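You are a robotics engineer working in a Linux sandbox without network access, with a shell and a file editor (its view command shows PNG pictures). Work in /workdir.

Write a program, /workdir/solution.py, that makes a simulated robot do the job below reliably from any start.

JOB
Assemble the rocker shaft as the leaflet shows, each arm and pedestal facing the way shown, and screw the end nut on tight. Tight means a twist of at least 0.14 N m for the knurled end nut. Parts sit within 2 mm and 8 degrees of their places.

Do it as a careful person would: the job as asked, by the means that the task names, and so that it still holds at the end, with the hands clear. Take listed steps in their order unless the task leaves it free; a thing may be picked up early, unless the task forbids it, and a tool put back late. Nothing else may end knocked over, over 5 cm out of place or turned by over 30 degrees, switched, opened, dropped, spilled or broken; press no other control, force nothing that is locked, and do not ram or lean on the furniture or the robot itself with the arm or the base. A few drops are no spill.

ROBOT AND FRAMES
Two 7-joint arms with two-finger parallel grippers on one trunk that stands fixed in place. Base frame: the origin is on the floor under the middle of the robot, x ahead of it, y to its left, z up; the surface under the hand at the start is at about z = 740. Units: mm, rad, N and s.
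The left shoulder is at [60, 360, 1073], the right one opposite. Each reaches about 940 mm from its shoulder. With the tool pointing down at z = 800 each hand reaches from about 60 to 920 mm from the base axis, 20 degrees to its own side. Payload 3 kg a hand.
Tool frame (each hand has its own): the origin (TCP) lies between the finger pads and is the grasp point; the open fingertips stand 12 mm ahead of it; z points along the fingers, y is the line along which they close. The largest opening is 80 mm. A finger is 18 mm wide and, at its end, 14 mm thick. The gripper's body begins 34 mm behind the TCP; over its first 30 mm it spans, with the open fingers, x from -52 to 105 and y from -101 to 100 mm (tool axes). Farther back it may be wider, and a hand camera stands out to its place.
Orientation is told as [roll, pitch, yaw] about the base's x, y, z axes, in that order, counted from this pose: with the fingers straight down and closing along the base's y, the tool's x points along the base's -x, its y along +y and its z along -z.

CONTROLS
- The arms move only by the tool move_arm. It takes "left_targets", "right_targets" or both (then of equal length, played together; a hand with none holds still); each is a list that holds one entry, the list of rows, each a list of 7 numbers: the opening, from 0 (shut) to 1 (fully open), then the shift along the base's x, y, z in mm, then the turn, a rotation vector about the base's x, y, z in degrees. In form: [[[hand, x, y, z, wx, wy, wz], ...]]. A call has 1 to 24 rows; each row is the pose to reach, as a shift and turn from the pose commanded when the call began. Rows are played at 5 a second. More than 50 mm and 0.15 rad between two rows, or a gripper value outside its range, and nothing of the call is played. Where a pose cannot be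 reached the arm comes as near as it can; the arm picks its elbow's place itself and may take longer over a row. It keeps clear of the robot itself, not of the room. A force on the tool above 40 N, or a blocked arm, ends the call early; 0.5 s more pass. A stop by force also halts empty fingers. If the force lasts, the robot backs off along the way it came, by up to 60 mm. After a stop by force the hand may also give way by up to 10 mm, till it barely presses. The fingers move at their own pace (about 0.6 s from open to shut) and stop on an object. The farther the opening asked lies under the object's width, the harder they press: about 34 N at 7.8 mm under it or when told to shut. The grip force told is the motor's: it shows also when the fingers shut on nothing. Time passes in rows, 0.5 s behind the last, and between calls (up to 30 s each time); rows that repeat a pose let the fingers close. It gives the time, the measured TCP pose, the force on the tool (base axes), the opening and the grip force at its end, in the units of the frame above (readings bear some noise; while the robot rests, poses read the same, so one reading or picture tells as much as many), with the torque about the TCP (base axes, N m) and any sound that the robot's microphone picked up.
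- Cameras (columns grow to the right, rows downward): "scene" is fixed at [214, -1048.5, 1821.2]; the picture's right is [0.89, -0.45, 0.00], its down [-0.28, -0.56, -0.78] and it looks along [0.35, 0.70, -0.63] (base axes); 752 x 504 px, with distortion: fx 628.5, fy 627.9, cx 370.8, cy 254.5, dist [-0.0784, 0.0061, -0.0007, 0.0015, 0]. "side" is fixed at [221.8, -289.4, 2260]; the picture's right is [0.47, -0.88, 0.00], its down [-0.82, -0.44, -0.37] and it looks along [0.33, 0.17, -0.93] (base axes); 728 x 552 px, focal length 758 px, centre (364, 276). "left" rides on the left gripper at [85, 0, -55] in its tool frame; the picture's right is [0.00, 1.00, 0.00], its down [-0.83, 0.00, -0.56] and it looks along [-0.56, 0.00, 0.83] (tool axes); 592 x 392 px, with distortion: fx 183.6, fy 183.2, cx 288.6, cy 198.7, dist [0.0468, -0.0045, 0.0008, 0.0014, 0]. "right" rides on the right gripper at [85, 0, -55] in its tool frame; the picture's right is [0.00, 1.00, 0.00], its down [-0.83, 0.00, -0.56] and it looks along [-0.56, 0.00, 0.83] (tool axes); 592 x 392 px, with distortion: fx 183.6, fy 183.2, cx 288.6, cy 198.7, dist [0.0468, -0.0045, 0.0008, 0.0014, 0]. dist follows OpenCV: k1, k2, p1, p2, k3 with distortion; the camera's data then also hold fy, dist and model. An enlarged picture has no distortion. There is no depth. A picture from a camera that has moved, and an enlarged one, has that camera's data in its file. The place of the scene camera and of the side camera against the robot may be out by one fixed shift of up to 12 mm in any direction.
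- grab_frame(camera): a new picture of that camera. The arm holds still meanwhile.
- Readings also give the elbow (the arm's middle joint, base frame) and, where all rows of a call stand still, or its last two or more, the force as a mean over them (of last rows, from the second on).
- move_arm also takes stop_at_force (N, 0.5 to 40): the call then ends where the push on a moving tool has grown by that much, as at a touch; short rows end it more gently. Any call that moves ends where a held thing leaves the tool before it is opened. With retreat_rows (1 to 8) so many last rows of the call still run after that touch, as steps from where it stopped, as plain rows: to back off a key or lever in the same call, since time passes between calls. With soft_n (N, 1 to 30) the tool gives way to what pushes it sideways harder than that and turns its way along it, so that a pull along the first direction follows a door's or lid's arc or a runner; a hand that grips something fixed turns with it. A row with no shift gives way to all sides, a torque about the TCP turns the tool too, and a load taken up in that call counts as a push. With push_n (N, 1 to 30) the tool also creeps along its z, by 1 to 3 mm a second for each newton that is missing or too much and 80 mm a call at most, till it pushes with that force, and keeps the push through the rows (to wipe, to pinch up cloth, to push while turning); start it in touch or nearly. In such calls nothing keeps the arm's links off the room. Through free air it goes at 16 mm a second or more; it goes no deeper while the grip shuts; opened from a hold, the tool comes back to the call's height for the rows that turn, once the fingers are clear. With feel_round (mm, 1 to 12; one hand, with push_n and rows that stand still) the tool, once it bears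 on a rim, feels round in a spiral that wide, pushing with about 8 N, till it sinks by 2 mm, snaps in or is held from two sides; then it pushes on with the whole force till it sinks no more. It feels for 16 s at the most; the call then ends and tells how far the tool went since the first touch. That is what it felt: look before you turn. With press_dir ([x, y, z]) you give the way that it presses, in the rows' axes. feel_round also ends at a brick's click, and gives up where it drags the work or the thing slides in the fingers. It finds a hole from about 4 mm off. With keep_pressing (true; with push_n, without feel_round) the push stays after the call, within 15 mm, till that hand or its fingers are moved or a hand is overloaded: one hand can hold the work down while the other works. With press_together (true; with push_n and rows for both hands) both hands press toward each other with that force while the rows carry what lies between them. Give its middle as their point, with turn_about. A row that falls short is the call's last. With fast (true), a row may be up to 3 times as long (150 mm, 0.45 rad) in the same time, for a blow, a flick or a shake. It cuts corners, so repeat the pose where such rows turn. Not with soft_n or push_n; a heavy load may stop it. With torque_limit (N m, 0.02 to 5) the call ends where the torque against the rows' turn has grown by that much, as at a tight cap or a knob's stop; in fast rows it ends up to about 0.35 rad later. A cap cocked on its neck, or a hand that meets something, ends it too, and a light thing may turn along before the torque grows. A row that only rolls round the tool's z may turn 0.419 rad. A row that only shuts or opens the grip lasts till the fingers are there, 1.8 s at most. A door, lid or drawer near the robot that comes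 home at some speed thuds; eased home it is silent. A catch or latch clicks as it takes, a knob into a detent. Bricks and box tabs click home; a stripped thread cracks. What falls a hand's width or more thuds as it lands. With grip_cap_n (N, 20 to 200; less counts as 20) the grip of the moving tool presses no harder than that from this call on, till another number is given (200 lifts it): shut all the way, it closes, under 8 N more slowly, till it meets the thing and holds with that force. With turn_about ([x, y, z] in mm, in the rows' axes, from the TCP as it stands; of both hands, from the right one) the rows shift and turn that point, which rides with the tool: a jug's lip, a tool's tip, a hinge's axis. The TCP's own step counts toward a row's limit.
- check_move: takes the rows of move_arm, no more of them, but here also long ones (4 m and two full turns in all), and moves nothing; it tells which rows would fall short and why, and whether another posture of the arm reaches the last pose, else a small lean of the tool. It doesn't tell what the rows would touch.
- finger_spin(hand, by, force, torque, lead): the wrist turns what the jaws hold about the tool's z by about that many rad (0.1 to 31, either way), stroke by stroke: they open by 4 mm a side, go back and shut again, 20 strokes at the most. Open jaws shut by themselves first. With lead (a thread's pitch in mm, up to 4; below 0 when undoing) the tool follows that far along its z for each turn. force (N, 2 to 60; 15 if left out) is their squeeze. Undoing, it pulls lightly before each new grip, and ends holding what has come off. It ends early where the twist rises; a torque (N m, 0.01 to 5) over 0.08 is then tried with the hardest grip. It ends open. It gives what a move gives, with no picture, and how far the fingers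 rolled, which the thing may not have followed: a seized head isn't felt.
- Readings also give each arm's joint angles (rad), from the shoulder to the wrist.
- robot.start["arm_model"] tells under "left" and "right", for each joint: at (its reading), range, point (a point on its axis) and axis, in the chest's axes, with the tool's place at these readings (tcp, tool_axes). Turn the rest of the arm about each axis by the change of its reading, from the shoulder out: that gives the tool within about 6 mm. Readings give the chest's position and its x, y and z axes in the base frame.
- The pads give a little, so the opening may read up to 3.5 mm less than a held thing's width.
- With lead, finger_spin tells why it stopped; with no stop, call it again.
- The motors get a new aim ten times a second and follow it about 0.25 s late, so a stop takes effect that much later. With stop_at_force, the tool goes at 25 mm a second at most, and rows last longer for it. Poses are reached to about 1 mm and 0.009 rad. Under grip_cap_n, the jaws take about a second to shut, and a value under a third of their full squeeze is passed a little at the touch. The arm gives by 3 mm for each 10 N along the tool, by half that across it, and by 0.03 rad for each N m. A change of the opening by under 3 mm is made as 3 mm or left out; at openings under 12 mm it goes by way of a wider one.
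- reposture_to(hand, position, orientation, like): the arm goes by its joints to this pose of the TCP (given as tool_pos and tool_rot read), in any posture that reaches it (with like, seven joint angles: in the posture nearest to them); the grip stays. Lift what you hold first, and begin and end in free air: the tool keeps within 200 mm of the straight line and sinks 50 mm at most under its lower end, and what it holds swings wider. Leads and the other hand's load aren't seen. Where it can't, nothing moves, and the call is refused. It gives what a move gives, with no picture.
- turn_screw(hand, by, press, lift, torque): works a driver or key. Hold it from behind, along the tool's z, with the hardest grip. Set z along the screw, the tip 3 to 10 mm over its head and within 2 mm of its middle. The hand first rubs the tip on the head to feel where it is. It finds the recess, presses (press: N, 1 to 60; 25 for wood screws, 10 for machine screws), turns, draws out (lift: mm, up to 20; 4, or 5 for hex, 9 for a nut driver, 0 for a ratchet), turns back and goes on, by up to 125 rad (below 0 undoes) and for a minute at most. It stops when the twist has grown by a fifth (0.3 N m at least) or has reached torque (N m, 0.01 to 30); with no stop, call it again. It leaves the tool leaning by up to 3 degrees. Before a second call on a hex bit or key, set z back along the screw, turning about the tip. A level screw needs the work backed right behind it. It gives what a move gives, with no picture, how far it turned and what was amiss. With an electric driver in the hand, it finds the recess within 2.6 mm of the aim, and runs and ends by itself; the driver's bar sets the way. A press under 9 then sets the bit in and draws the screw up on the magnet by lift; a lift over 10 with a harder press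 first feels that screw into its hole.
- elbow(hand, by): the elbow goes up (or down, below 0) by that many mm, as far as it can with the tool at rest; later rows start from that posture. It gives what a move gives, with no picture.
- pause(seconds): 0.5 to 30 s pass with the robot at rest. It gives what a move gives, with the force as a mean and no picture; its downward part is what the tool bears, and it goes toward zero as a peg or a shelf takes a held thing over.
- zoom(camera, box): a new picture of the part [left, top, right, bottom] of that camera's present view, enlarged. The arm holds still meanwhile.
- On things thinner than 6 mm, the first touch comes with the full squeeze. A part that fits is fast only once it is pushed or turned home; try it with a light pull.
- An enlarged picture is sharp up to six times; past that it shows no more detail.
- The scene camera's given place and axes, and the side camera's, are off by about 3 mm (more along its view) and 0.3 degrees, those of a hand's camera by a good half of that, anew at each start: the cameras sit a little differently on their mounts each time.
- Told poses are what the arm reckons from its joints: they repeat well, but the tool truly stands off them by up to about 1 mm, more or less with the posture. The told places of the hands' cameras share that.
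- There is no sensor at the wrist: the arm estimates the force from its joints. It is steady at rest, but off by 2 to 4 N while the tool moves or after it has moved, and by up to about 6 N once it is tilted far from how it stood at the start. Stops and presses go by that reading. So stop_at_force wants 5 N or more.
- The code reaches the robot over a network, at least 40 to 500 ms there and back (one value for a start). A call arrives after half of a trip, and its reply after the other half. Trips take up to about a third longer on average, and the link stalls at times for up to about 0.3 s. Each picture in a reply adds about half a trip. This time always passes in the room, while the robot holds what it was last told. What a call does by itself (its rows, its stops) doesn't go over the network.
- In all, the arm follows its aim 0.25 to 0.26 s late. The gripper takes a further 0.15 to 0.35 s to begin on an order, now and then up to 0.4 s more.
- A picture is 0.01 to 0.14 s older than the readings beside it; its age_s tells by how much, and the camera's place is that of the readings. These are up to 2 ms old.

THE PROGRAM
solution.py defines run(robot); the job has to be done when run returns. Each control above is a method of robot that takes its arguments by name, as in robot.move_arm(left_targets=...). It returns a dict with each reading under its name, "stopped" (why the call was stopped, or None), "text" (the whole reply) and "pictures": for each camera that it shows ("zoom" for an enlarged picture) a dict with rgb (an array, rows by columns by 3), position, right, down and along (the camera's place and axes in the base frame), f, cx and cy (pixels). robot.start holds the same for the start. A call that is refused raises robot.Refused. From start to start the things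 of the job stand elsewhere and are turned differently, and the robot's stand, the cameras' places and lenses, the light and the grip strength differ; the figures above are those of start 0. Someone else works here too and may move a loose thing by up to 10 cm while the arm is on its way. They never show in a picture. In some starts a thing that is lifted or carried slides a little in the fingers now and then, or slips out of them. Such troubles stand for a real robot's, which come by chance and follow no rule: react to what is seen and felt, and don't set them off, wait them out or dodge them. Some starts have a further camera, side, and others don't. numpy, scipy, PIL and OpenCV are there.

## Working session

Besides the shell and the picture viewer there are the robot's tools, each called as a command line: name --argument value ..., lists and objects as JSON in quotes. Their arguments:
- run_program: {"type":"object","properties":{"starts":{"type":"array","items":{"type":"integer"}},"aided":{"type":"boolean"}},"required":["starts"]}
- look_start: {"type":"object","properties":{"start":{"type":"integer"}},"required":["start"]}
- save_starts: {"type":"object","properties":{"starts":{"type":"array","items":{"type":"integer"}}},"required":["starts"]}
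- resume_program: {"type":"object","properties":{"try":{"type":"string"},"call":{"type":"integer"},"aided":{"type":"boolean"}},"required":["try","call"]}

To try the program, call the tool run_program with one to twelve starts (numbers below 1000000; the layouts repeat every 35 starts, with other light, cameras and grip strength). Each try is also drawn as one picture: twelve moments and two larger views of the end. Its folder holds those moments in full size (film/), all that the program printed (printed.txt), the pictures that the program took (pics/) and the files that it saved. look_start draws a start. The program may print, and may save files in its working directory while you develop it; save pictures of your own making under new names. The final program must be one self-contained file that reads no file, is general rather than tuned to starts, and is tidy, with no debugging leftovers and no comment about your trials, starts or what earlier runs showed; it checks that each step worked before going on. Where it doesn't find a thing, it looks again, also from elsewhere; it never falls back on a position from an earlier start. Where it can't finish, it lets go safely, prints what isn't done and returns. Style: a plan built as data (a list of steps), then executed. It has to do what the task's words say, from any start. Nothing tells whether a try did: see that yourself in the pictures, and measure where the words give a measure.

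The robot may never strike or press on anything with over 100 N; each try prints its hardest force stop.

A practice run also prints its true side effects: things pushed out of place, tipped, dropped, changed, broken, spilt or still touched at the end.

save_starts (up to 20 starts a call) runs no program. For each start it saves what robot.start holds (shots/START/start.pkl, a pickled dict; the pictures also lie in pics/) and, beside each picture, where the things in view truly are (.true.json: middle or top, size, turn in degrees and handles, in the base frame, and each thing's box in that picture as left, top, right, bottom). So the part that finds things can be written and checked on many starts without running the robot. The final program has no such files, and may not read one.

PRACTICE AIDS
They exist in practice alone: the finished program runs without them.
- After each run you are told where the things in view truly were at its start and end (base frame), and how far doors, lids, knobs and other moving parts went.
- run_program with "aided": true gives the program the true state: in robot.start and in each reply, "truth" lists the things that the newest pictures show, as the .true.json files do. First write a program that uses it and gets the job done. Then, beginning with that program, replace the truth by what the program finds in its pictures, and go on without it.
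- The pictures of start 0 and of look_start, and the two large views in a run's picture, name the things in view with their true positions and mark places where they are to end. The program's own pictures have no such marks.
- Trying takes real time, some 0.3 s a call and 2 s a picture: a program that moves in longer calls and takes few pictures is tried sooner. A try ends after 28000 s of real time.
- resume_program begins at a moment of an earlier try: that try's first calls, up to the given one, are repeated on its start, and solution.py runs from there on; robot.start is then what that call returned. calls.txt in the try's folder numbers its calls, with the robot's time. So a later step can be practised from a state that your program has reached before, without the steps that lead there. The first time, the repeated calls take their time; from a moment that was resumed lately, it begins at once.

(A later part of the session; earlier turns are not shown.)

View /tmp/a.png

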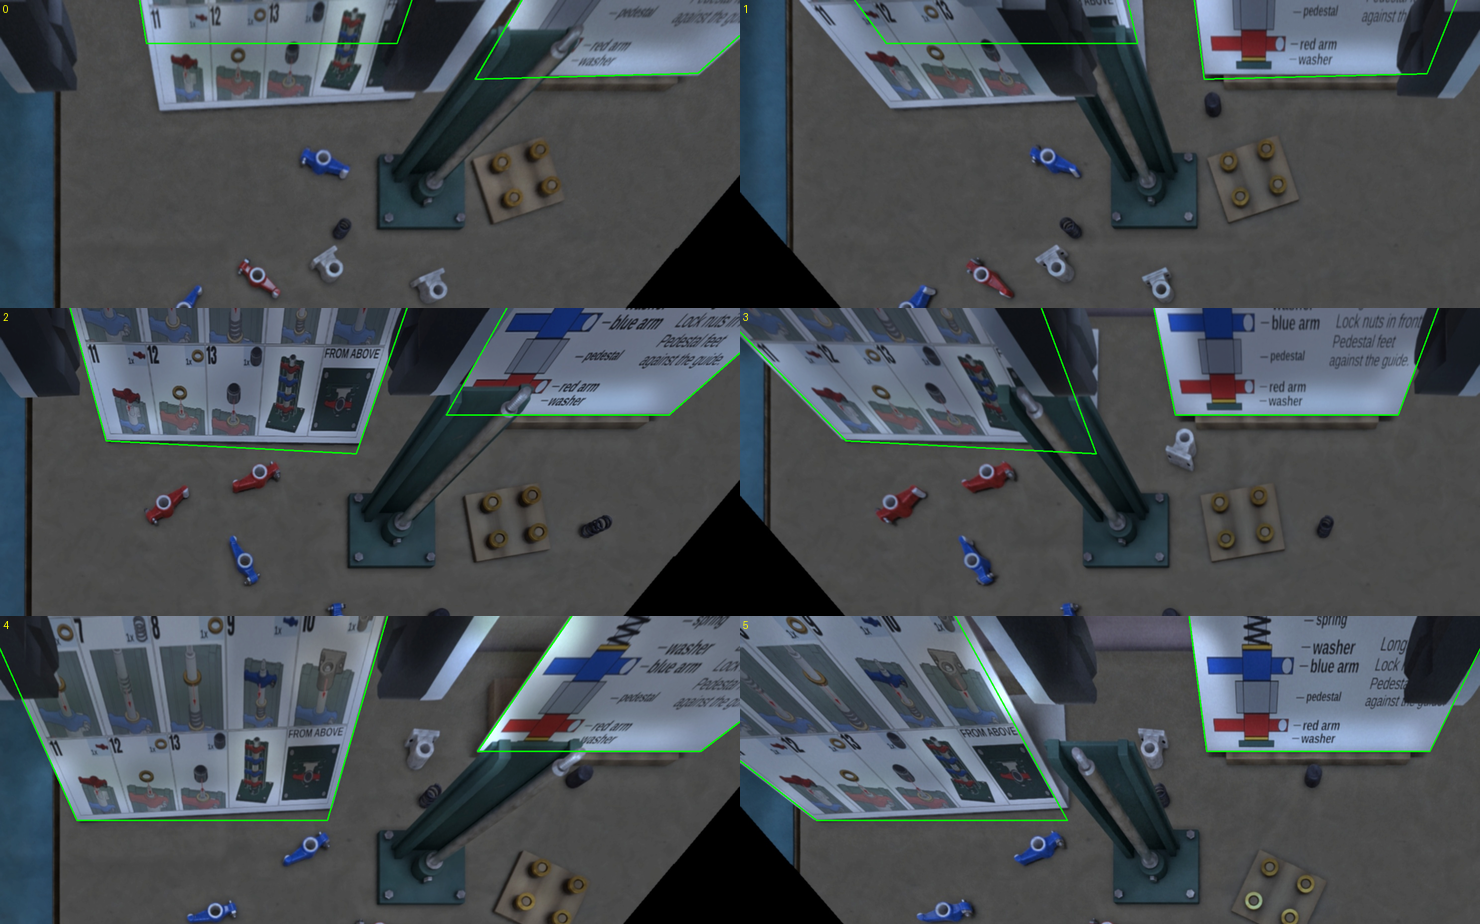

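```bash
cd /workdir; ls; ls src dev; wc src/*; cat src/a_base.py src/b_shapes.py
```

```text
dev
pics
runs
shots
solution.py
src
start0
dev:
a.png
aid.py
b.png
base.py
build.py
cal008.npy
cards.pkl
cards.py
e1.py
e10.py
e11.py
e2.py
e3.py
e4.py
e5.py
e6.py
e7.py
e8.py
e9.py
ed.py
fake.py
hook.py
lib.py
old_kin.py
sheet.py
stands.py
surv.py
t1.py
t10.py
t11.py
t12.py
t13.py
t14.py
t15.py
t16.py
t17.py
t18.py
t19.py
t2.py
t20.py
t21.py
t22.py
t23.py
t24.py
t3.py
t4.py
t5.py
t6.py
t7.py
t8.py
t9.py
t_kin.py
tri.py
truth.py
world.py

src:
a_base.py
b_shapes.py
c_vision.py
d_kin.py
e_plan.py
f_hand.py
g_job.py
  115   415  3243 src/a_base.py
  206  1210  8940 src/b_shapes.py
  341  2263 17638 src/c_vision.py
  104   850  5750 src/d_kin.py
  267  1883 14081 src/e_plan.py
  160   800  7568 src/f_hand.py
  446  2428 21506 src/g_job.py
 1639  9849 78726 total
"""Assembles the rocker shaft: finds each part, threads it on the shaft and screws the nut on.

Lengths are in mm and poses are 4 x 4 matrices in the base frame. A part's own frame has its
origin in the middle of the bore's lower end and z along the bore; on the shaft its x points
at the guide and its y to the left.
"""
import copy
import itertools
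from dataclasses import dataclass, field, replace

import cv2
import numpy as np
from scipy.spatial.transform import Rotation

TABLE = 740.0
OPEN = 80.0
HANDS = ("left", "right")
UP = np.array([0.0, 0.0, 1.0])


# ------------------------------------------------------------------------------------ geometry

def frame(position=(0, 0, 0), yaw=0.0, pitch=0.0, roll=0.0):
    """A pose from a position and angles in degrees."""
    pose = np.eye(4)
    pose[:3, :3] = Rotation.from_euler("xyz", [roll, pitch, yaw], degrees=True).as_matrix()
    pose[:3, 3] = position
    return pose


def tool_frame(position=(0, 0, 0), yaw=0.0, pitch=0.0, roll=0.0):
    """A tool pose. At zero angles the fingers point down; a positive pitch lifts the camera."""
    return frame(position, yaw, pitch, roll) @ np.diag([-1.0, 1.0, -1.0, 1.0])


def tool_frames(angles):
    """Tool poses at the origin for many rows of yaw, pitch and roll."""
    poses = np.tile(np.eye(4), (len(angles), 1, 1))
    poses[:, :3, :3] = Rotation.from_euler("ZYX", angles, degrees=True).as_matrix() * (-1, 1, -1)
    return poses


def grid(*axes):
    return np.array(list(itertools.product(*axes)), float)


def shifted(pose, shift):
    moved = np.array(pose, float)
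    moved[..., :3, 3] += shift
    return moved


def raised(poses, z):
    """The poses, lifted to at least that height."""
    higher = np.array(poses)
    higher[..., 2, 3] = np.maximum(higher[..., 2, 3], z)
    return higher


def apply(pose, points):
    return np.asarray(points, float) @ pose[:3, :3].T + pose[:3, 3]


def inverse(pose):
    return np.linalg.inv(pose)


def nudged(pose, step):
    """The pose after a shift and a turn (a rotation vector in rad), both in its own axes."""
    delta = np.eye(4)
    delta[:3, :3] = Rotation.from_rotvec(step[3:]).as_matrix()
    delta[:3, 3] = step[:3]
    return pose @ delta


def difference(start, end):
    """The step that nudges one pose onto another."""
    delta = inverse(start) @ end
    return np.r_[delta[:3, 3], Rotation.from_matrix(delta[:3, :3]).as_rotvec()]


def heading(pose):
    return float(np.degrees(np.arctan2(pose[1, 0], pose[0, 0])))


def lean(pose):
    """The angle in degrees between a pose's z and the vertical, either way up."""
    return np.degrees(np.arccos(np.minimum(1.0, np.abs(pose[..., 2, 2]))))


def tilt(pose):
    """The angle in degrees between a pose's z and straight up."""
    return np.degrees(np.arccos(np.clip(pose[..., 2, 2], -1, 1)))


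def wrapped(degrees):
    return (degrees + 180.0) % 360.0 - 180.0


def norm(vectors):
    return np.linalg.norm(vectors, axis=-1)


def dot(first, second):
    return np.sum(first * second, axis=-1)


def unit(vectors):
    return vectors / np.maximum(norm(vectors)[..., None], 1e-9)


def gap(first, second):
    """The level distance between two poses."""
    return float(norm(first[:2, 3] - second[:2, 3]))

# -------------------------------------------------------------------------------------- shapes

@dataclass(eq=False)
class Shape:
    """Convex solids, given by their corners, and the edges drawn on their faces."""

    solids: list
    rims: list = field(default_factory=list)

    def moved(self, pose):
        return Shape([apply(pose, solid) for solid in self.solids],
                     [(apply(pose, rim), pose[:3, :3] @ facing) for rim, facing in self.rims])

    def corners(self, pose):
        return apply(pose, np.vstack(self.solids))


def box(xs, ys, zs):
    return grid(xs, ys, zs)


def circle(radius, z, x=0.0, y=0.0):
    angles = np.linspace(0, 2 * np.pi, 32, endpoint=False)
    return np.c_[x + radius * np.cos(angles), y + radius * np.sin(angles), np.full(32, z)]


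def cylinder(radius, zs, x=0.0, y=0.0):
    return np.vstack([circle(radius, z, x, y) for z in zs])


def end_rims(height, *radii):
    """Circles on both ends of a part, each with the way that it faces."""
    return [(circle(radius, z), way * UP) for radius in radii for z, way in ((0, -1), (height, 1))]


ARM = Shape([
    cylinder(13, (0, 18)),
    np.r_[box((-9, 9), (10,), (3, 15)), box((-3.5, 5.3), (35,), (4, 14))],
    cylinder(5.7, (3, 15), 2.4, 40.5),
    np.r_[box((-9, 9), (-10,), (3, 15)), box((-6, 5), (-22,), (4, 14))],
    *(cylinder(radius, xs, 9, -27)[:, ::-1]
      for radius, xs in ((6.5, (-7, 5)), (5.4, (-11.5, -7)), (2.9, (-17.5, 12.2))))],
    end_rims(18, 8.35, 11.7))
PEDESTAL = Shape([
    cylinder(14, (0, 22)),
    box((0, 22), (-12, 12), (1, 21)),
    box((21.3, 30), (-21, 21), (0, 22))], end_rims(22, 8.3))
WASHER = Shape([cylinder(14, (0, 3))], end_rims(3, 8.4))
SPRING = Shape([np.r_[cylinder(11.4, (1.8, 22.2)), cylinder(10.3, (0.3, 23.7))]],
               [(circle(8.9, z), way * UP) for z, way in ((1.5, -1), (22.5, 1))])
NUT = Shape([cylinder(12.8, (0, 14.5)), np.r_[cylinder(11.8, (14.5, 16.5)), circle(10.3, 18)]],
            [(circle(5, 0), -UP), (circle(12.3, 0), -UP), (circle(10.3, 18), UP)])

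# The stand's frame is on the table, under the shaft.
PLATE_TOP, FIRST_SEAT, SHOULDER, TIP = 8.0, 34.0, 186.0, 202.0
PLATE = Shape([box((-55, 63), (-70, 70), (0, PLATE_TOP))])
SHAFT = Shape([
    cylinder(8, (FIRST_SEAT, SHOULDER)),
    np.r_[circle(8, SHOULDER), circle(5, SHOULDER + 3)],
    np.r_[cylinder(5, (SHOULDER, TIP - 2)), circle(3.3, TIP)]])
TOWER = Shape([
    cylinder(20, (PLATE_TOP, 30)),
    box((31, 38), (-40, 53), (PLATE_TOP, 173)),
    box((15, 38), (36, 47), (PLATE_TOP, 175)),
    box((18, 38), (-34, -24), (PLATE_TOP, 175))] + SHAFT.solids)
STAND = Shape(PLATE.solids + TOWER.solids)
BOLTS = Shape([cylinder(7, (PLATE_TOP, 13), x, y) for x in (-43, 53) for y in (-58, 58)]
              + [box((-28, -20), (-4, 4), (15, 23))])

# A peg of the washers' rack with its share of the board, from the washer on it.
PEG = Shape([cylinder(11, (-15, 0)), cylinder(7, (0, 3)), cylinder(45, (-15, -11))])


@dataclass
class Card:
    """A leaning card. Its frame leans with it and starts where its face would meet the table."""

    half_width: float
    span: tuple     # where its face begins and ends
    slope: float    # in degrees from the vertical
    place: tuple    # about where it stands from the shaft

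    def foot(self):
        return Shape([box((0, 1), (-self.half_width, self.half_width), self.span[0] + np.array([0, 40]))])

    def bulk(self):
        """The card with the prop behind it and the ledge that a raised card stands on."""
        ys = (-self.half_width, self.half_width)
        heel = apply(frame(pitch=-self.slope), box((260,), ys, (0,)))
        ledge = [box((-12, 0), ys, (-4, 12))] if self.span[0] else []
        return Shape([np.r_[box((0,), ys, self.span), heel]] + ledge)


CARDS = (Card(210, (0, 304), 29.4, (140, 290, 0)), Card(180, (17, 313), 20.8, (175, -260, 0)))

# The edges of the black pads' sides that face the camera, in the tool frame, with the jaws open.
PADS = Shape([], [(box((9,), way * np.array(ys), zs), np.array([1.0, 0.0, 0.0])) for way in (-1, 1)
                  for ys, zs in (((40, 49), (9,)), ((42, 49), (-6.2,)), ((49.3,), (-5, 8)))])


def gripper(width):
    """What the hand's camera sees of the gripper, in the tool frame."""
    solids = [box((-25, 25), (-105, 105), (-60, -34))]
    for way in (-1, 1):
        inner, outer = way * width / 2, way * (width / 2 + 14.2)
        solids.append(box((-9, 9), (inner, outer), (-6.2, 9)))
        solids.append(np.r_[box((-9, 9), (inner + way * 6, outer + way * 2), (-6,)),
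                            box((-11, 11), (inner + way * 6, outer + way * 14), (-36,))])
    return Shape(solids)


@dataclass(eq=False)
class Kind:
    """A kind of part."""

    name: str
    shape: Shape
    colour: str
    height: float
    hold: float             # how far behind its middle the TCP takes it
    grips: list             # ways to grip it: the jaws' turn, their middle's x, its width there, their skew
    probes: np.ndarray      # where it shows its colour when it is on the shaft
    spots: tuple = ()       # where on its top a fingertip can slide it about
    sides: tuple = ()       # how else it can lie: which way is down, in its own frame
    steady: float = 35.0    # the tilt from which it falls back upright
    roll: float = 14.0      # by how much the jaws may lean sideways when they only move it aside
    facing: bool = False    # whether its turn on the shaft matters
    two_faced: bool = False  # whether it is the same either way up
    perch: float = 0.0      # how high above the table it is kept

    def middle(self, pose):
        return apply(pose, (0, 0, self.height / 2))

    def bottom(self, pose):
        return self.shape.corners(pose)[:, 2].min()

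    def resting(self, pose):
        """The pose, shifted so that the part lies on z = 0 with its middle over the origin."""
        return shifted(pose, np.r_[-self.middle(pose)[:2], -self.bottom(pose)])

    def rests(self):
        """The ways that it can lie, beginning with how it is kept."""
        turns = [Rotation.align_vectors([-UP], [down])[0].as_rotvec() for down in (-UP, *self.sides)]
        rests = [self.resting(nudged(np.eye(4), np.r_[0, 0, 0, turn])) for turn in turns]
        return [frame((0, 0, self.perch))] * bool(self.perch) + rests

    def upset(self, pose):
        """By how many degrees it is from standing upright."""
        return lean(pose) if self.two_faced else tilt(pose)


def round_grips(width):
    return [(turn, 0, width, 0) for turn in range(0, 360, 12)]


ARM_TRAITS = dict(
    grips=[(turn, 0, 26, skew) for turn in (-90, 90) for skew in range(-36, 37, 9)],
    probes=box((-2, 0, 2), (-21, -18, 18, 24, 30), (14,)),
    spots=((0, 0, 18), (-1, -27, 15), (2.4, 40, 15)),
    sides=((0, 0, 1), (-1, 0.25, 0), (1, 0.125, 0)), steady=70, facing=True)
PEDESTAL_TRAITS = dict(
    grips=[(turn, x, width, skew) for turn, x, width in ((0, 0, 28), (180, 0, 28), (-90, 8, 44), (90, 8, 44))
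           for skew in range(-27, 28, 9)],
    probes=np.r_[box((23, 28), (-19, 19), (22,)), circle(11.2, 22)[6:27:2]],
    spots=((0, 0, 22), (-10, 0, 22), (0, 10, 22), (0, -10, 22), (26, 16, 22), (26, -16, 22)),
    sides=((1, 0, 0), (-0.3, 1, 0)), facing=True, two_faced=True)
KINDS = {kind.name: kind for kind in (
    Kind("red arm", ARM, "red", 18, 7, **ARM_TRAITS),
    Kind("blue arm", ARM, "blue", 18, 7, **ARM_TRAITS),
    Kind("pedestal", PEDESTAL, "grey", 22, 8, **PEDESTAL_TRAITS),
    Kind("washer", WASHER, "brass", 3, 6.5, round_grips(28), circle(11.5, 3)[7:26],
         spots=((0, 0, 3),), two_faced=True, perch=15),
    Kind("spring", SPRING, "grey", 24, 8, round_grips(23), box((-10,), (-4, -2, 0, 2, 4), range(12, 23, 2)),
         sides=((1, 0, 0),), steady=15, roll=26, two_faced=True),
    Kind("end nut", NUT, "grey", 18, 9, round_grips(26), circle(7, 18),
         spots=((0, 0, 18),), sides=((0, 0, 1), (1, 0, 0), (1, 0, 0.67))))}


@dataclass(eq=False)
class Part:
    kind: Kind
    pose: np.ndarray

    def is_upright(self):
        return self.kind.upset(self.pose) < 20

    def is_perched(self):
        return self.kind.perch > 0 and self.pose[2, 3] > TABLE + 12

    def is_thin(self):
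        """Whether the fingertips have to touch what it lies on to get hold of it."""
        return self.kind.perch > 0 and not self.is_perched()

    def is_on_edge(self):
        return self.kind.shape is ARM and lean(self.pose) > 45

    def place(self):
        """The point on the table under its middle."""
        return np.r_[self.kind.middle(self.pose)[:2], TABLE]

    def spots(self):
        """Where a fingertip can press on it to slide it about."""
        top = self.kind.shape.solids[0] if self.kind.spots else np.zeros((0, 3))
        if self.is_upright() or not len(top):
            return apply(self.pose, np.reshape(self.kind.spots, (-1, 3)))
        return np.r_[self.place()[:2], apply(self.pose, top)[:, 2].max()][None]
```

```bash
cd /workdir; cat src/c_vision.py
```

```text
# -------------------------------------------------------------------------------------- vision

class View:
    """A picture without distortion. The camera's axes are right, down and along."""

    def __init__(self, rgb, camera, lens, valid=None):
        self.camera, self.lens = camera, lens
        self.tone = np.log(cv2.GaussianBlur(rgb.astype(np.float32), (0, 0), 0.9) + 10)
        self.clear = np.ones(rgb.shape[:2], bool) if valid is None else valid

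    def local(self, points):
        return (points - self.camera[:3, 3]) @ self.camera[:3, :3]

    def pixels(self, local):
        return local[..., :2] / local[..., 2:] * self.lens[0, 0] + self.lens[:2, 2]

    def project(self, points):
        return self.pixels(self.local(points))

    def on_level(self, pixel, z):
        ray = self.camera[:3, :3] @ np.linalg.solve(self.lens, [*pixel, 1.0])
        return self.camera[:3, 3] + ray * (z - self.camera[2, 3]) / ray[2]

    def scale(self, point):
        """Pixels for each mm at that point."""
        return self.lens[0, 0] / self.local(point)[2]

    def silhouette(self, shape, pose, grow=0.0, corner=(0, 0), size=None):
        """The pixels that a shape covers, widened by some pixels, in a window of the picture."""
        mask = np.zeros(size or self.clear.shape, np.uint8)
        for solid in shape.solids:
            local = self.local(apply(pose, solid))
            ahead, behind = local[local[:, 2] > 8], local[local[:, 2] <= 8, None]
            cuts = ahead + (behind - ahead) * (ahead[:, 2:] - 8) / (ahead - behind)[..., 2:]
            flat = self.pixels(np.r_[ahead, cuts.reshape(-1, 3)]) - corner
            if len(flat):
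                cv2.fillConvexPoly(mask, cv2.convexHull(np.int32(np.round(flat * 8))), 1, shift=3)
        return widened(mask, grow)

    def hide(self, shape, pose, grow=0.0):
        self.clear = self.clear & ~self.silhouette(shape, pose, grow)

    def cut(self, window):
        """The part of the view within a slice of rows and one of columns."""
        piece = copy.copy(self)
        piece.tone, piece.clear, piece.lens = self.tone[window].copy(), self.clear[window], self.lens.copy()
        piece.lens[:2, 2] -= window[1].start, window[0].start
        return piece

    def table_scale(self):
        """Pixels for each mm on the table, in a view from above."""
        return self.lens[0, 0] / (self.camera[2, 3] - TABLE)


def widened(mask, pixels):
    """A mask made wider, or narrower for a number below zero."""
    size = 2 * int(round(abs(pixels))) + 1
    disc = cv2.getStructuringElement(cv2.MORPH_ELLIPSE, (size, size))
    return (cv2.dilate if pixels > 0 else cv2.erode)(mask.astype(np.uint8), disc) > 0


def sample(image, pixels):
    return cv2.remap(image.astype(np.float32, copy=False), np.float32(pixels), None, cv2.INTER_LINEAR)


def outline(view, shape, pose, spacing):
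    """Points on a shape's visible edges, in its own frame, and their normals in the picture."""
    lines = []
    for solid in shape.solids:
        flat = np.float32(view.project(apply(pose, solid)))
        lines.append(solid[cv2.convexHull(flat, returnPoints=False)[:, 0]])
    eye = apply(inverse(pose), view.camera[:3, 3])
    lines += [rim for rim, facing in shape.rims if unit(eye - rim[0]) @ facing > 0.15]
    free = view.clear & ~view.silhouette(shape, pose, -1.5)
    points, normals = [np.zeros((0, 3))], [np.zeros((0, 2))]
    for index, line in enumerate(lines):
        loop = np.r_[line, line[:1]]
        sides = np.diff(view.project(apply(pose, loop)), axis=0)
        run = np.r_[0, np.cumsum(norm(sides))]
        marks = np.linspace(0, run[-1], int(np.clip(run[-1] / spacing, 8, 400)), endpoint=False)
        dots = np.transpose([np.interp(marks, run, column) for column in loop.T])
        mask = free if index < len(shape.solids) else view.clear
        shown = sample(mask, view.project(apply(pose, dots))[None])[0] > 0.5
        points.append(dots[shown])
        normals.append(unit(sides[np.searchsorted(run, marks[shown], "right") - 1, ::-1] * (1, -1)))
    return np.vstack(points), np.vstack(normals)


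def edge_evidence(view, shape, pose, offsets):
    """Edge strength across each outline point at offsets in mm, and how each nudge shifts it."""
    scale = view.scale(pose[:3, 3])
    points, normals = outline(view, shape, pose, max(2.0, 1.2 * scale))
    if not len(points):
        return np.zeros((0, len(offsets))), np.zeros((0, 6))
    flat = view.project(apply(pose, points))
    slopes = [np.sum((view.project(apply(nudged(pose, step), points)) - flat) * normals, 1)
              for step in 1e-3 * np.eye(6)]
    line = flat[:, None] + scale * offsets[:, None] * normals[:, None]
    across = normals[:, None]
    along = 0.4 * scale * across[..., ::-1] * (1, -1)
    change = sum(sample(view.tone, line + across + way * along) - sample(view.tone, line - across + way * along)
                 for way in (-1, 0, 1)) / 3
    grey = change.mean(2, keepdims=True)
    strength = np.hypot(grey[..., 0], 1.5 * norm(change - grey))
    strength *= sample(view.clear, line) > 0.99
    return strength / (strength + 0.15), np.transpose(slopes) * 1e3 / scale


GUESSES = np.r_[np.zeros((1, 6)), np.random.default_rng(1).normal(size=(1500, 6))]


def fit(views, shape, pose, spread):
    """Lays a shape on the edges in the views; gives its pose and the share of it that they bear out.

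    The spread says how far the pose may be off along and about its own axes, in mm and degrees.
    """
    spread = np.r_[spread[:3], np.radians(spread[3:])] + 1e-6
    first, share = pose, 0.0
    reach = 2.5 * max(spread[:3].max(), 20 * spread[3:].max()) + 1
    offsets = np.arange(-round(reach * 10), round(reach * 10) + 1) / 10
    for width in (1.0, 0.5, 0.25, 0, 0, 0, 0):
        strength, slopes = map(np.vstack, zip(*(edge_evidence(view, shape, pose, offsets) for view in views)))
        if len(slopes) < 12:
            return first, 0.0
        off = difference(first, pose) / spread
        if width:
            soft = cv2.GaussianBlur(strength, (0, 1), 0.8 * width * reach, sigmaY=1e-3)
            steps = width * GUESSES
            cells = np.int32(np.round(10 * ((steps * spread) @ slopes.T - offsets[0])))
            score = soft[np.arange(len(soft)), np.clip(cells, 0, len(offsets) - 1)].mean(1)
            step = steps[np.argmax(score - 0.002 * np.sum((steps + off) ** 2, 1))]
        else:
            peaks = (strength > np.roll(strength, 1, 1)) & (strength >= np.roll(strength, -1, 1))
            best = np.argmax(strength * peaks * np.exp(-offsets ** 2 / 2), 1)
            miss, sharp = offsets[best], (strength * peaks)[np.arange(len(best)), best]
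            share = float(np.mean(np.exp(-miss ** 2) * np.minimum(sharp / 0.3, 1) ** 2))
            weights = sharp * np.maximum(1 - (miss / 1.5) ** 2, 0) ** 2
            terms = slopes * spread
            step = np.linalg.solve(terms.T * weights @ terms + np.eye(6), terms.T * weights @ miss - off)
        pose = nudged(pose, step * spread)
    return pose, share


def from_above(tiles, camera, area, scale):
    """Joins one camera's pictures to a view straight down on an area (near, far, right, left)."""
    near, far, right, left = area
    level = np.eye(4)
    level[:3] = np.transpose([(0, -1, 0), (-1, 0, 0), (0, 0, -1), camera[:3, 3]])
    x, y, z = camera[:3, 3]
    lens = scale * np.array([[z - TABLE, 0, left - y], [0, z - TABLE, far - x], [0, 0, 1 / scale]])
    size = int(scale * (left - right)), int(scale * (far - near))
    total = np.zeros((size[1], size[0], 4), np.float32)
    for rgb, tile_lens in tiles:
        inside = np.pad(np.ones(np.subtract(rgb.shape[:2], 2), np.uint8), 1)
        weight = cv2.distanceTransform(inside, cv2.DIST_L1, 3)[..., None]
        warp = lens @ level[:3, :3].T @ camera[:3, :3] @ np.linalg.inv(tile_lens)
        total += cv2.warpPerspective(np.dstack([rgb * weight, weight]), warp, size)
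    return View(total[..., :3] / np.maximum(total[..., 3:], 1e-3), level, lens, total[..., 3] > 2)


def level_out(view):
    """Makes the tones of a view from above count from that of the table near each pixel."""
    tone = view.tone
    for slack in (0.13, 0.08):
        plain = view.clear & (np.ptp(tone, axis=2) < slack) & (np.abs(tone[..., 1]) < 0.9)
        sums = cv2.resize(np.dstack([tone, np.ones_like(plain)]) * plain[..., None], None,
                          fx=0.125, fy=0.125, interpolation=cv2.INTER_AREA)
        sums = cv2.GaussianBlur(sums, (0, 0), 3 * view.table_scale())
        tone = tone - cv2.resize(sums[..., :3] / (sums[..., 3:] + 0.02), plain.shape[::-1])
    view.tone = tone


def colour_masks(view):
    """Sorts the pixels of a view, whose tones count from that of the table, by their colour."""
    light = view.tone[..., 1]
    red, blue = view.tone[..., 0] - light, view.tone[..., 2] - light
    masks = {
        "red": (red > 0.28) & (blue > -0.12),
        "blue": (blue > 0.45) & (red < -0.2) & (blue + red > 0.05),
        "green": (red < -0.19) & (blue + red < -0.03) & (blue > -0.1) & (light < 0.3),
        "brass": (blue < -0.28) | (blue < -0.1) & (light > 0.45)}
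    masks["grey"] = (blue - red > 0.11) & (np.abs(red) < 0.25) & ~masks["green"]
    masks["thing"] = (masks["red"] | (blue - red > 0.09) | (light < -0.65)) & ~masks["green"]
    return masks


def match(view, mask, shape, pose, reach):
    """The pose, shifted level by up to reach, whose silhouette best fills the mask, and its score."""
    corners = shape.corners(pose)
    middle, flat = corners.mean(0), view.project(corners)
    scale = view.scale(middle)
    corner = np.floor(flat.min(0) - 5 * scale)
    size = np.int32(flat.max(0) + 5 * scale - corner)
    inside = view.silhouette(shape, pose, 0, corner, tuple(size[::-1]))
    around = widened(inside, 4 * scale) & ~inside
    template = np.float32(inside / inside.sum() - around / around.sum()) / 2
    margin = int(reach * scale)
    shift = np.c_[np.eye(2), margin - corner]
    marked, clear = (cv2.warpAffine(image.view(np.uint8), shift, tuple(size + 2 * margin), flags=cv2.INTER_NEAREST)
                     for image in (mask, view.clear))
    scores = cv2.matchTemplate(np.float32(clear * (2.0 * marked - 1)), template, cv2.TM_CCORR)
    _, score, _, place = cv2.minMaxLoc(scores)
    return shifted(pose, view.on_level(view.project(middle) + place - margin, middle[2]) - middle), score


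def best_of(results):
    return max(results, key=lambda result: result[1])


def find_stand(views):
    """The stand's pose, or None."""
    greens = [colour_masks(view)["green"] for view in views]
    pose, _ = best_of(match(view, green, PLATE, frame((700, 0, TABLE), yaw), 300)
                      for view, green in zip(views, greens) for yaw in range(-24, 25, 4))
    pose, _ = fit(views, PLATE, pose, (4, 4, 0, 0, 0, 2))
    pose, share = fit(views, STAND, pose, (1.5, 1.5, 0, 0, 0, 0.7))
    return pose if share > 0.4 else None


def find_card(views, card, stand):
    """The pose of one of the leaning cards, or None."""
    papers = [(view, colour_masks(view)["thing"]) for view in views]
    where = apply(stand, card.place)
    for reach, yaws in ((130, range(-15, 16, 5)), (25, np.arange(-15, 16, 1.5))):
        pose, score = best_of(match(view, paper, card.foot(), frame(where, yaw, card.slope), reach)
                              for view, paper in papers for yaw in yaws)
        where = pose[:3, 3]
    return pose if score > 0.15 else None


def find_parts(view, stand, disturbed):
    """The parts that a view from above shows, and the pixels where it shows none.

    Parts are expected upright, but for those of the kinds that have been disturbed.
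    """
    masks, scale, parts = colour_masks(view), view.table_scale(), []
    bare = view.clear & ~masks["thing"] & ~masks["brass"]
    for colour, bridge in (("red", 15), ("blue", 15), ("brass", 10), ("grey", 4)):
        marked = widened(widened(masks[colour] & view.clear, -0.7 * scale), 0.7 * scale)
        while marked.any():
            blobs = widened(widened(marked & view.clear, bridge * scale), -bridge * scale) | marked
            _, labels, stats, centres = cv2.connectedComponentsWithStats(blobs.view(np.uint8))
            largest = 1 + stats[1:, cv2.CC_STAT_AREA].argmax()
            area, centre = stats[largest, cv2.CC_STAT_AREA] / scale ** 2, centres[largest]
            if area < 120:
                break
            window = tuple(slice(max(0, int(at - 110 * scale)), int(at + 110 * scale)) for at in centre[::-1])
            mask = blobs if colour == "brass" else masks["thing"] | blobs
            floor = floor_at(view.on_level(centre, TABLE + 15), stand)
            readings = area < 6000 and explain(view.cut(window), mask[window], colour, floor,
                                               centre - (window[1].start, window[0].start), disturbed)
            if readings:
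                parts.append(best_of(readings)[0])
                view.hide(parts[-1].kind.shape, parts[-1].pose, 2 * scale)
            marked &= view.clear if readings and (marked & ~view.clear).any() else labels != largest
    return parts, bare


def floor_at(point, stand):
    """The height of what a part lies on at that point: the table, or the stand's plate."""
    local, corners = apply(inverse(stand), point)[:2], PLATE.solids[0][:, :2]
    return TABLE + PLATE_TOP * np.all((corners.min(0) < local) & (local < corners.max(0)))


def explain(view, mask, colour, floor, pixel, disturbed):
    """The parts of this colour that may be the blob at a pixel, with their scores."""
    guesses, readings = [], []
    for kind in (kind for kind in KINDS.values() if kind.colour == colour):
        for rest in kind.rests()[:None if kind in disturbed else 1]:
            shape, middle = kind.shape.moved(rest), kind.middle(rest)
            place = view.on_level(pixel, floor + middle[2]) - middle
            turns = range(0, 360, 12) if kind.facing or lean(rest) > 10 else (0,)
            poses, fills = zip(*(match(view, mask, shape, frame(place, yaw), 16) for yaw in turns))
            peaks = np.flatnonzero(fills >= np.maximum(np.roll(fills, 1), np.roll(fills, -1)))
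            guesses += [(fills[i], kind, rest, poses[i], len(turns) > 1) for i in peaks]
    least = max(0.5, max(guess[0] for guess in guesses) - 0.25)
    for _, kind, rest, pose, turns in (guess for guess in guesses if guess[0] > least):
        shape = kind.shape.moved(rest)
        pose, share = fit([view], shape, pose, (2, 2, 0, 0, 0, 5 * turns))
        part = Part(kind, pose @ rest)
        score = match(view, mask, shape, pose, 1)[1] + share + likeness(view, part) + 0.02 * part.is_upright()
        if share > 0.45 and score > 1.05:
            readings.append((part, score))
    return readings


def vote(value, limit, doubt):
    return 0.15 * np.clip((value - limit) / doubt, -1, 1)


def likeness(view, part):
    """A score for what the outline does not tell.

    A dark gap parts a washer from its peg, a pedestal is light, the table shows through the spring,
    and the nut is plain but for the bore at its lower end.
    """
    def light_on(radius, z):
        return sample(view.tone[..., 1], view.project(apply(part.pose, circle(radius, z)))[None]).mean()

    shape, scale = part.kind.shape, view.table_scale()
    inside = view.silhouette(shape, part.pose, -2.5 * scale) & view.clear
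    if shape is ARM or not inside.any():
        return 0.0
    if shape is WASHER:
        return vote(light_on(3, 3) - light_on(7.5, 3), 0.05, 0.1) * part.is_perched()
    light = np.median(view.tone[inside, 1])
    if shape is PEDESTAL:
        return 2 * vote(light, -0.2, 0.2)
    hue = view.tone[..., 2] - view.tone[..., 0]
    ripple = cv2.GaussianBlur(hue, (0, 0), 0.5 * scale) - cv2.GaussianBlur(hue, (0, 0), 2 * scale)
    coiled = vote(np.median(np.abs(ripple[inside])), 0.024, 0.006)
    if shape is SPRING:
        grain = coil_grain(view, part.pose)
        aligned = vote(grain, 0.78, 0.07) if part.is_upright() else 0.6 * (grain - 0.75)
        return coiled + aligned + 2 * min(0, vote(-light, 0.5, 0.2))
    sees_top = apply(inverse(part.pose), view.camera[:3, 3])[2] > 0
    hollow = vote(light_on(8, sees_top * part.kind.height) - light_on(2.5, sees_top * part.kind.height), 0.2, 0.1)
    return -coiled + min(0, -hollow if sees_top else hollow) + 2 * min(0, vote(-light, -0.1, 0.1))


def heights_on_shaft(view, kind, stand, seat):
    """The heights, from just under its seat upward, at which a view of the shaft shows such a part."""
    masks, light = colour_masks(view), view.tone[..., 1]
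    mask = masks[kind.colour]
    if kind.colour == "grey":
        mask = mask & (light > -0.3 if kind.shape is PEDESTAL else light < -0.5 if kind.shape is SPRING else True)
    heights = np.arange(seat, TIP)
    probes = view.project(apply(stand, kind.probes + heights[:, None, None] * UP))
    shares = sample(mask & view.clear, probes).sum(1) / np.maximum(sample(view.clear, probes).sum(1), 4)
    return heights, shares


def coil_grain(view, pose):
    """How much of the picture's contrast runs across the coils that a spring at this pose shows."""
    rings = np.array([circle(10, z) for z in range(2, 23, 2)])
    eye = apply(inverse(pose), view.camera[:3, 3])
    facing = (rings[..., :2] @ eye[:2] > 0) | (np.abs(rings[..., 2] - 12 - 10 * np.sign(eye[2])) < 3)
    flat = view.project(apply(pose, rings))
    along = unit(np.roll(flat, 1, 1) - np.roll(flat, -1, 1))[facing]
    slopes = sample(np.dstack(np.gradient(view.tone[..., 1])[::-1]), flat)[facing]
    return 1 - np.sum(dot(slopes, along) ** 2) / np.sum(slopes ** 2 + 1e-9)
```

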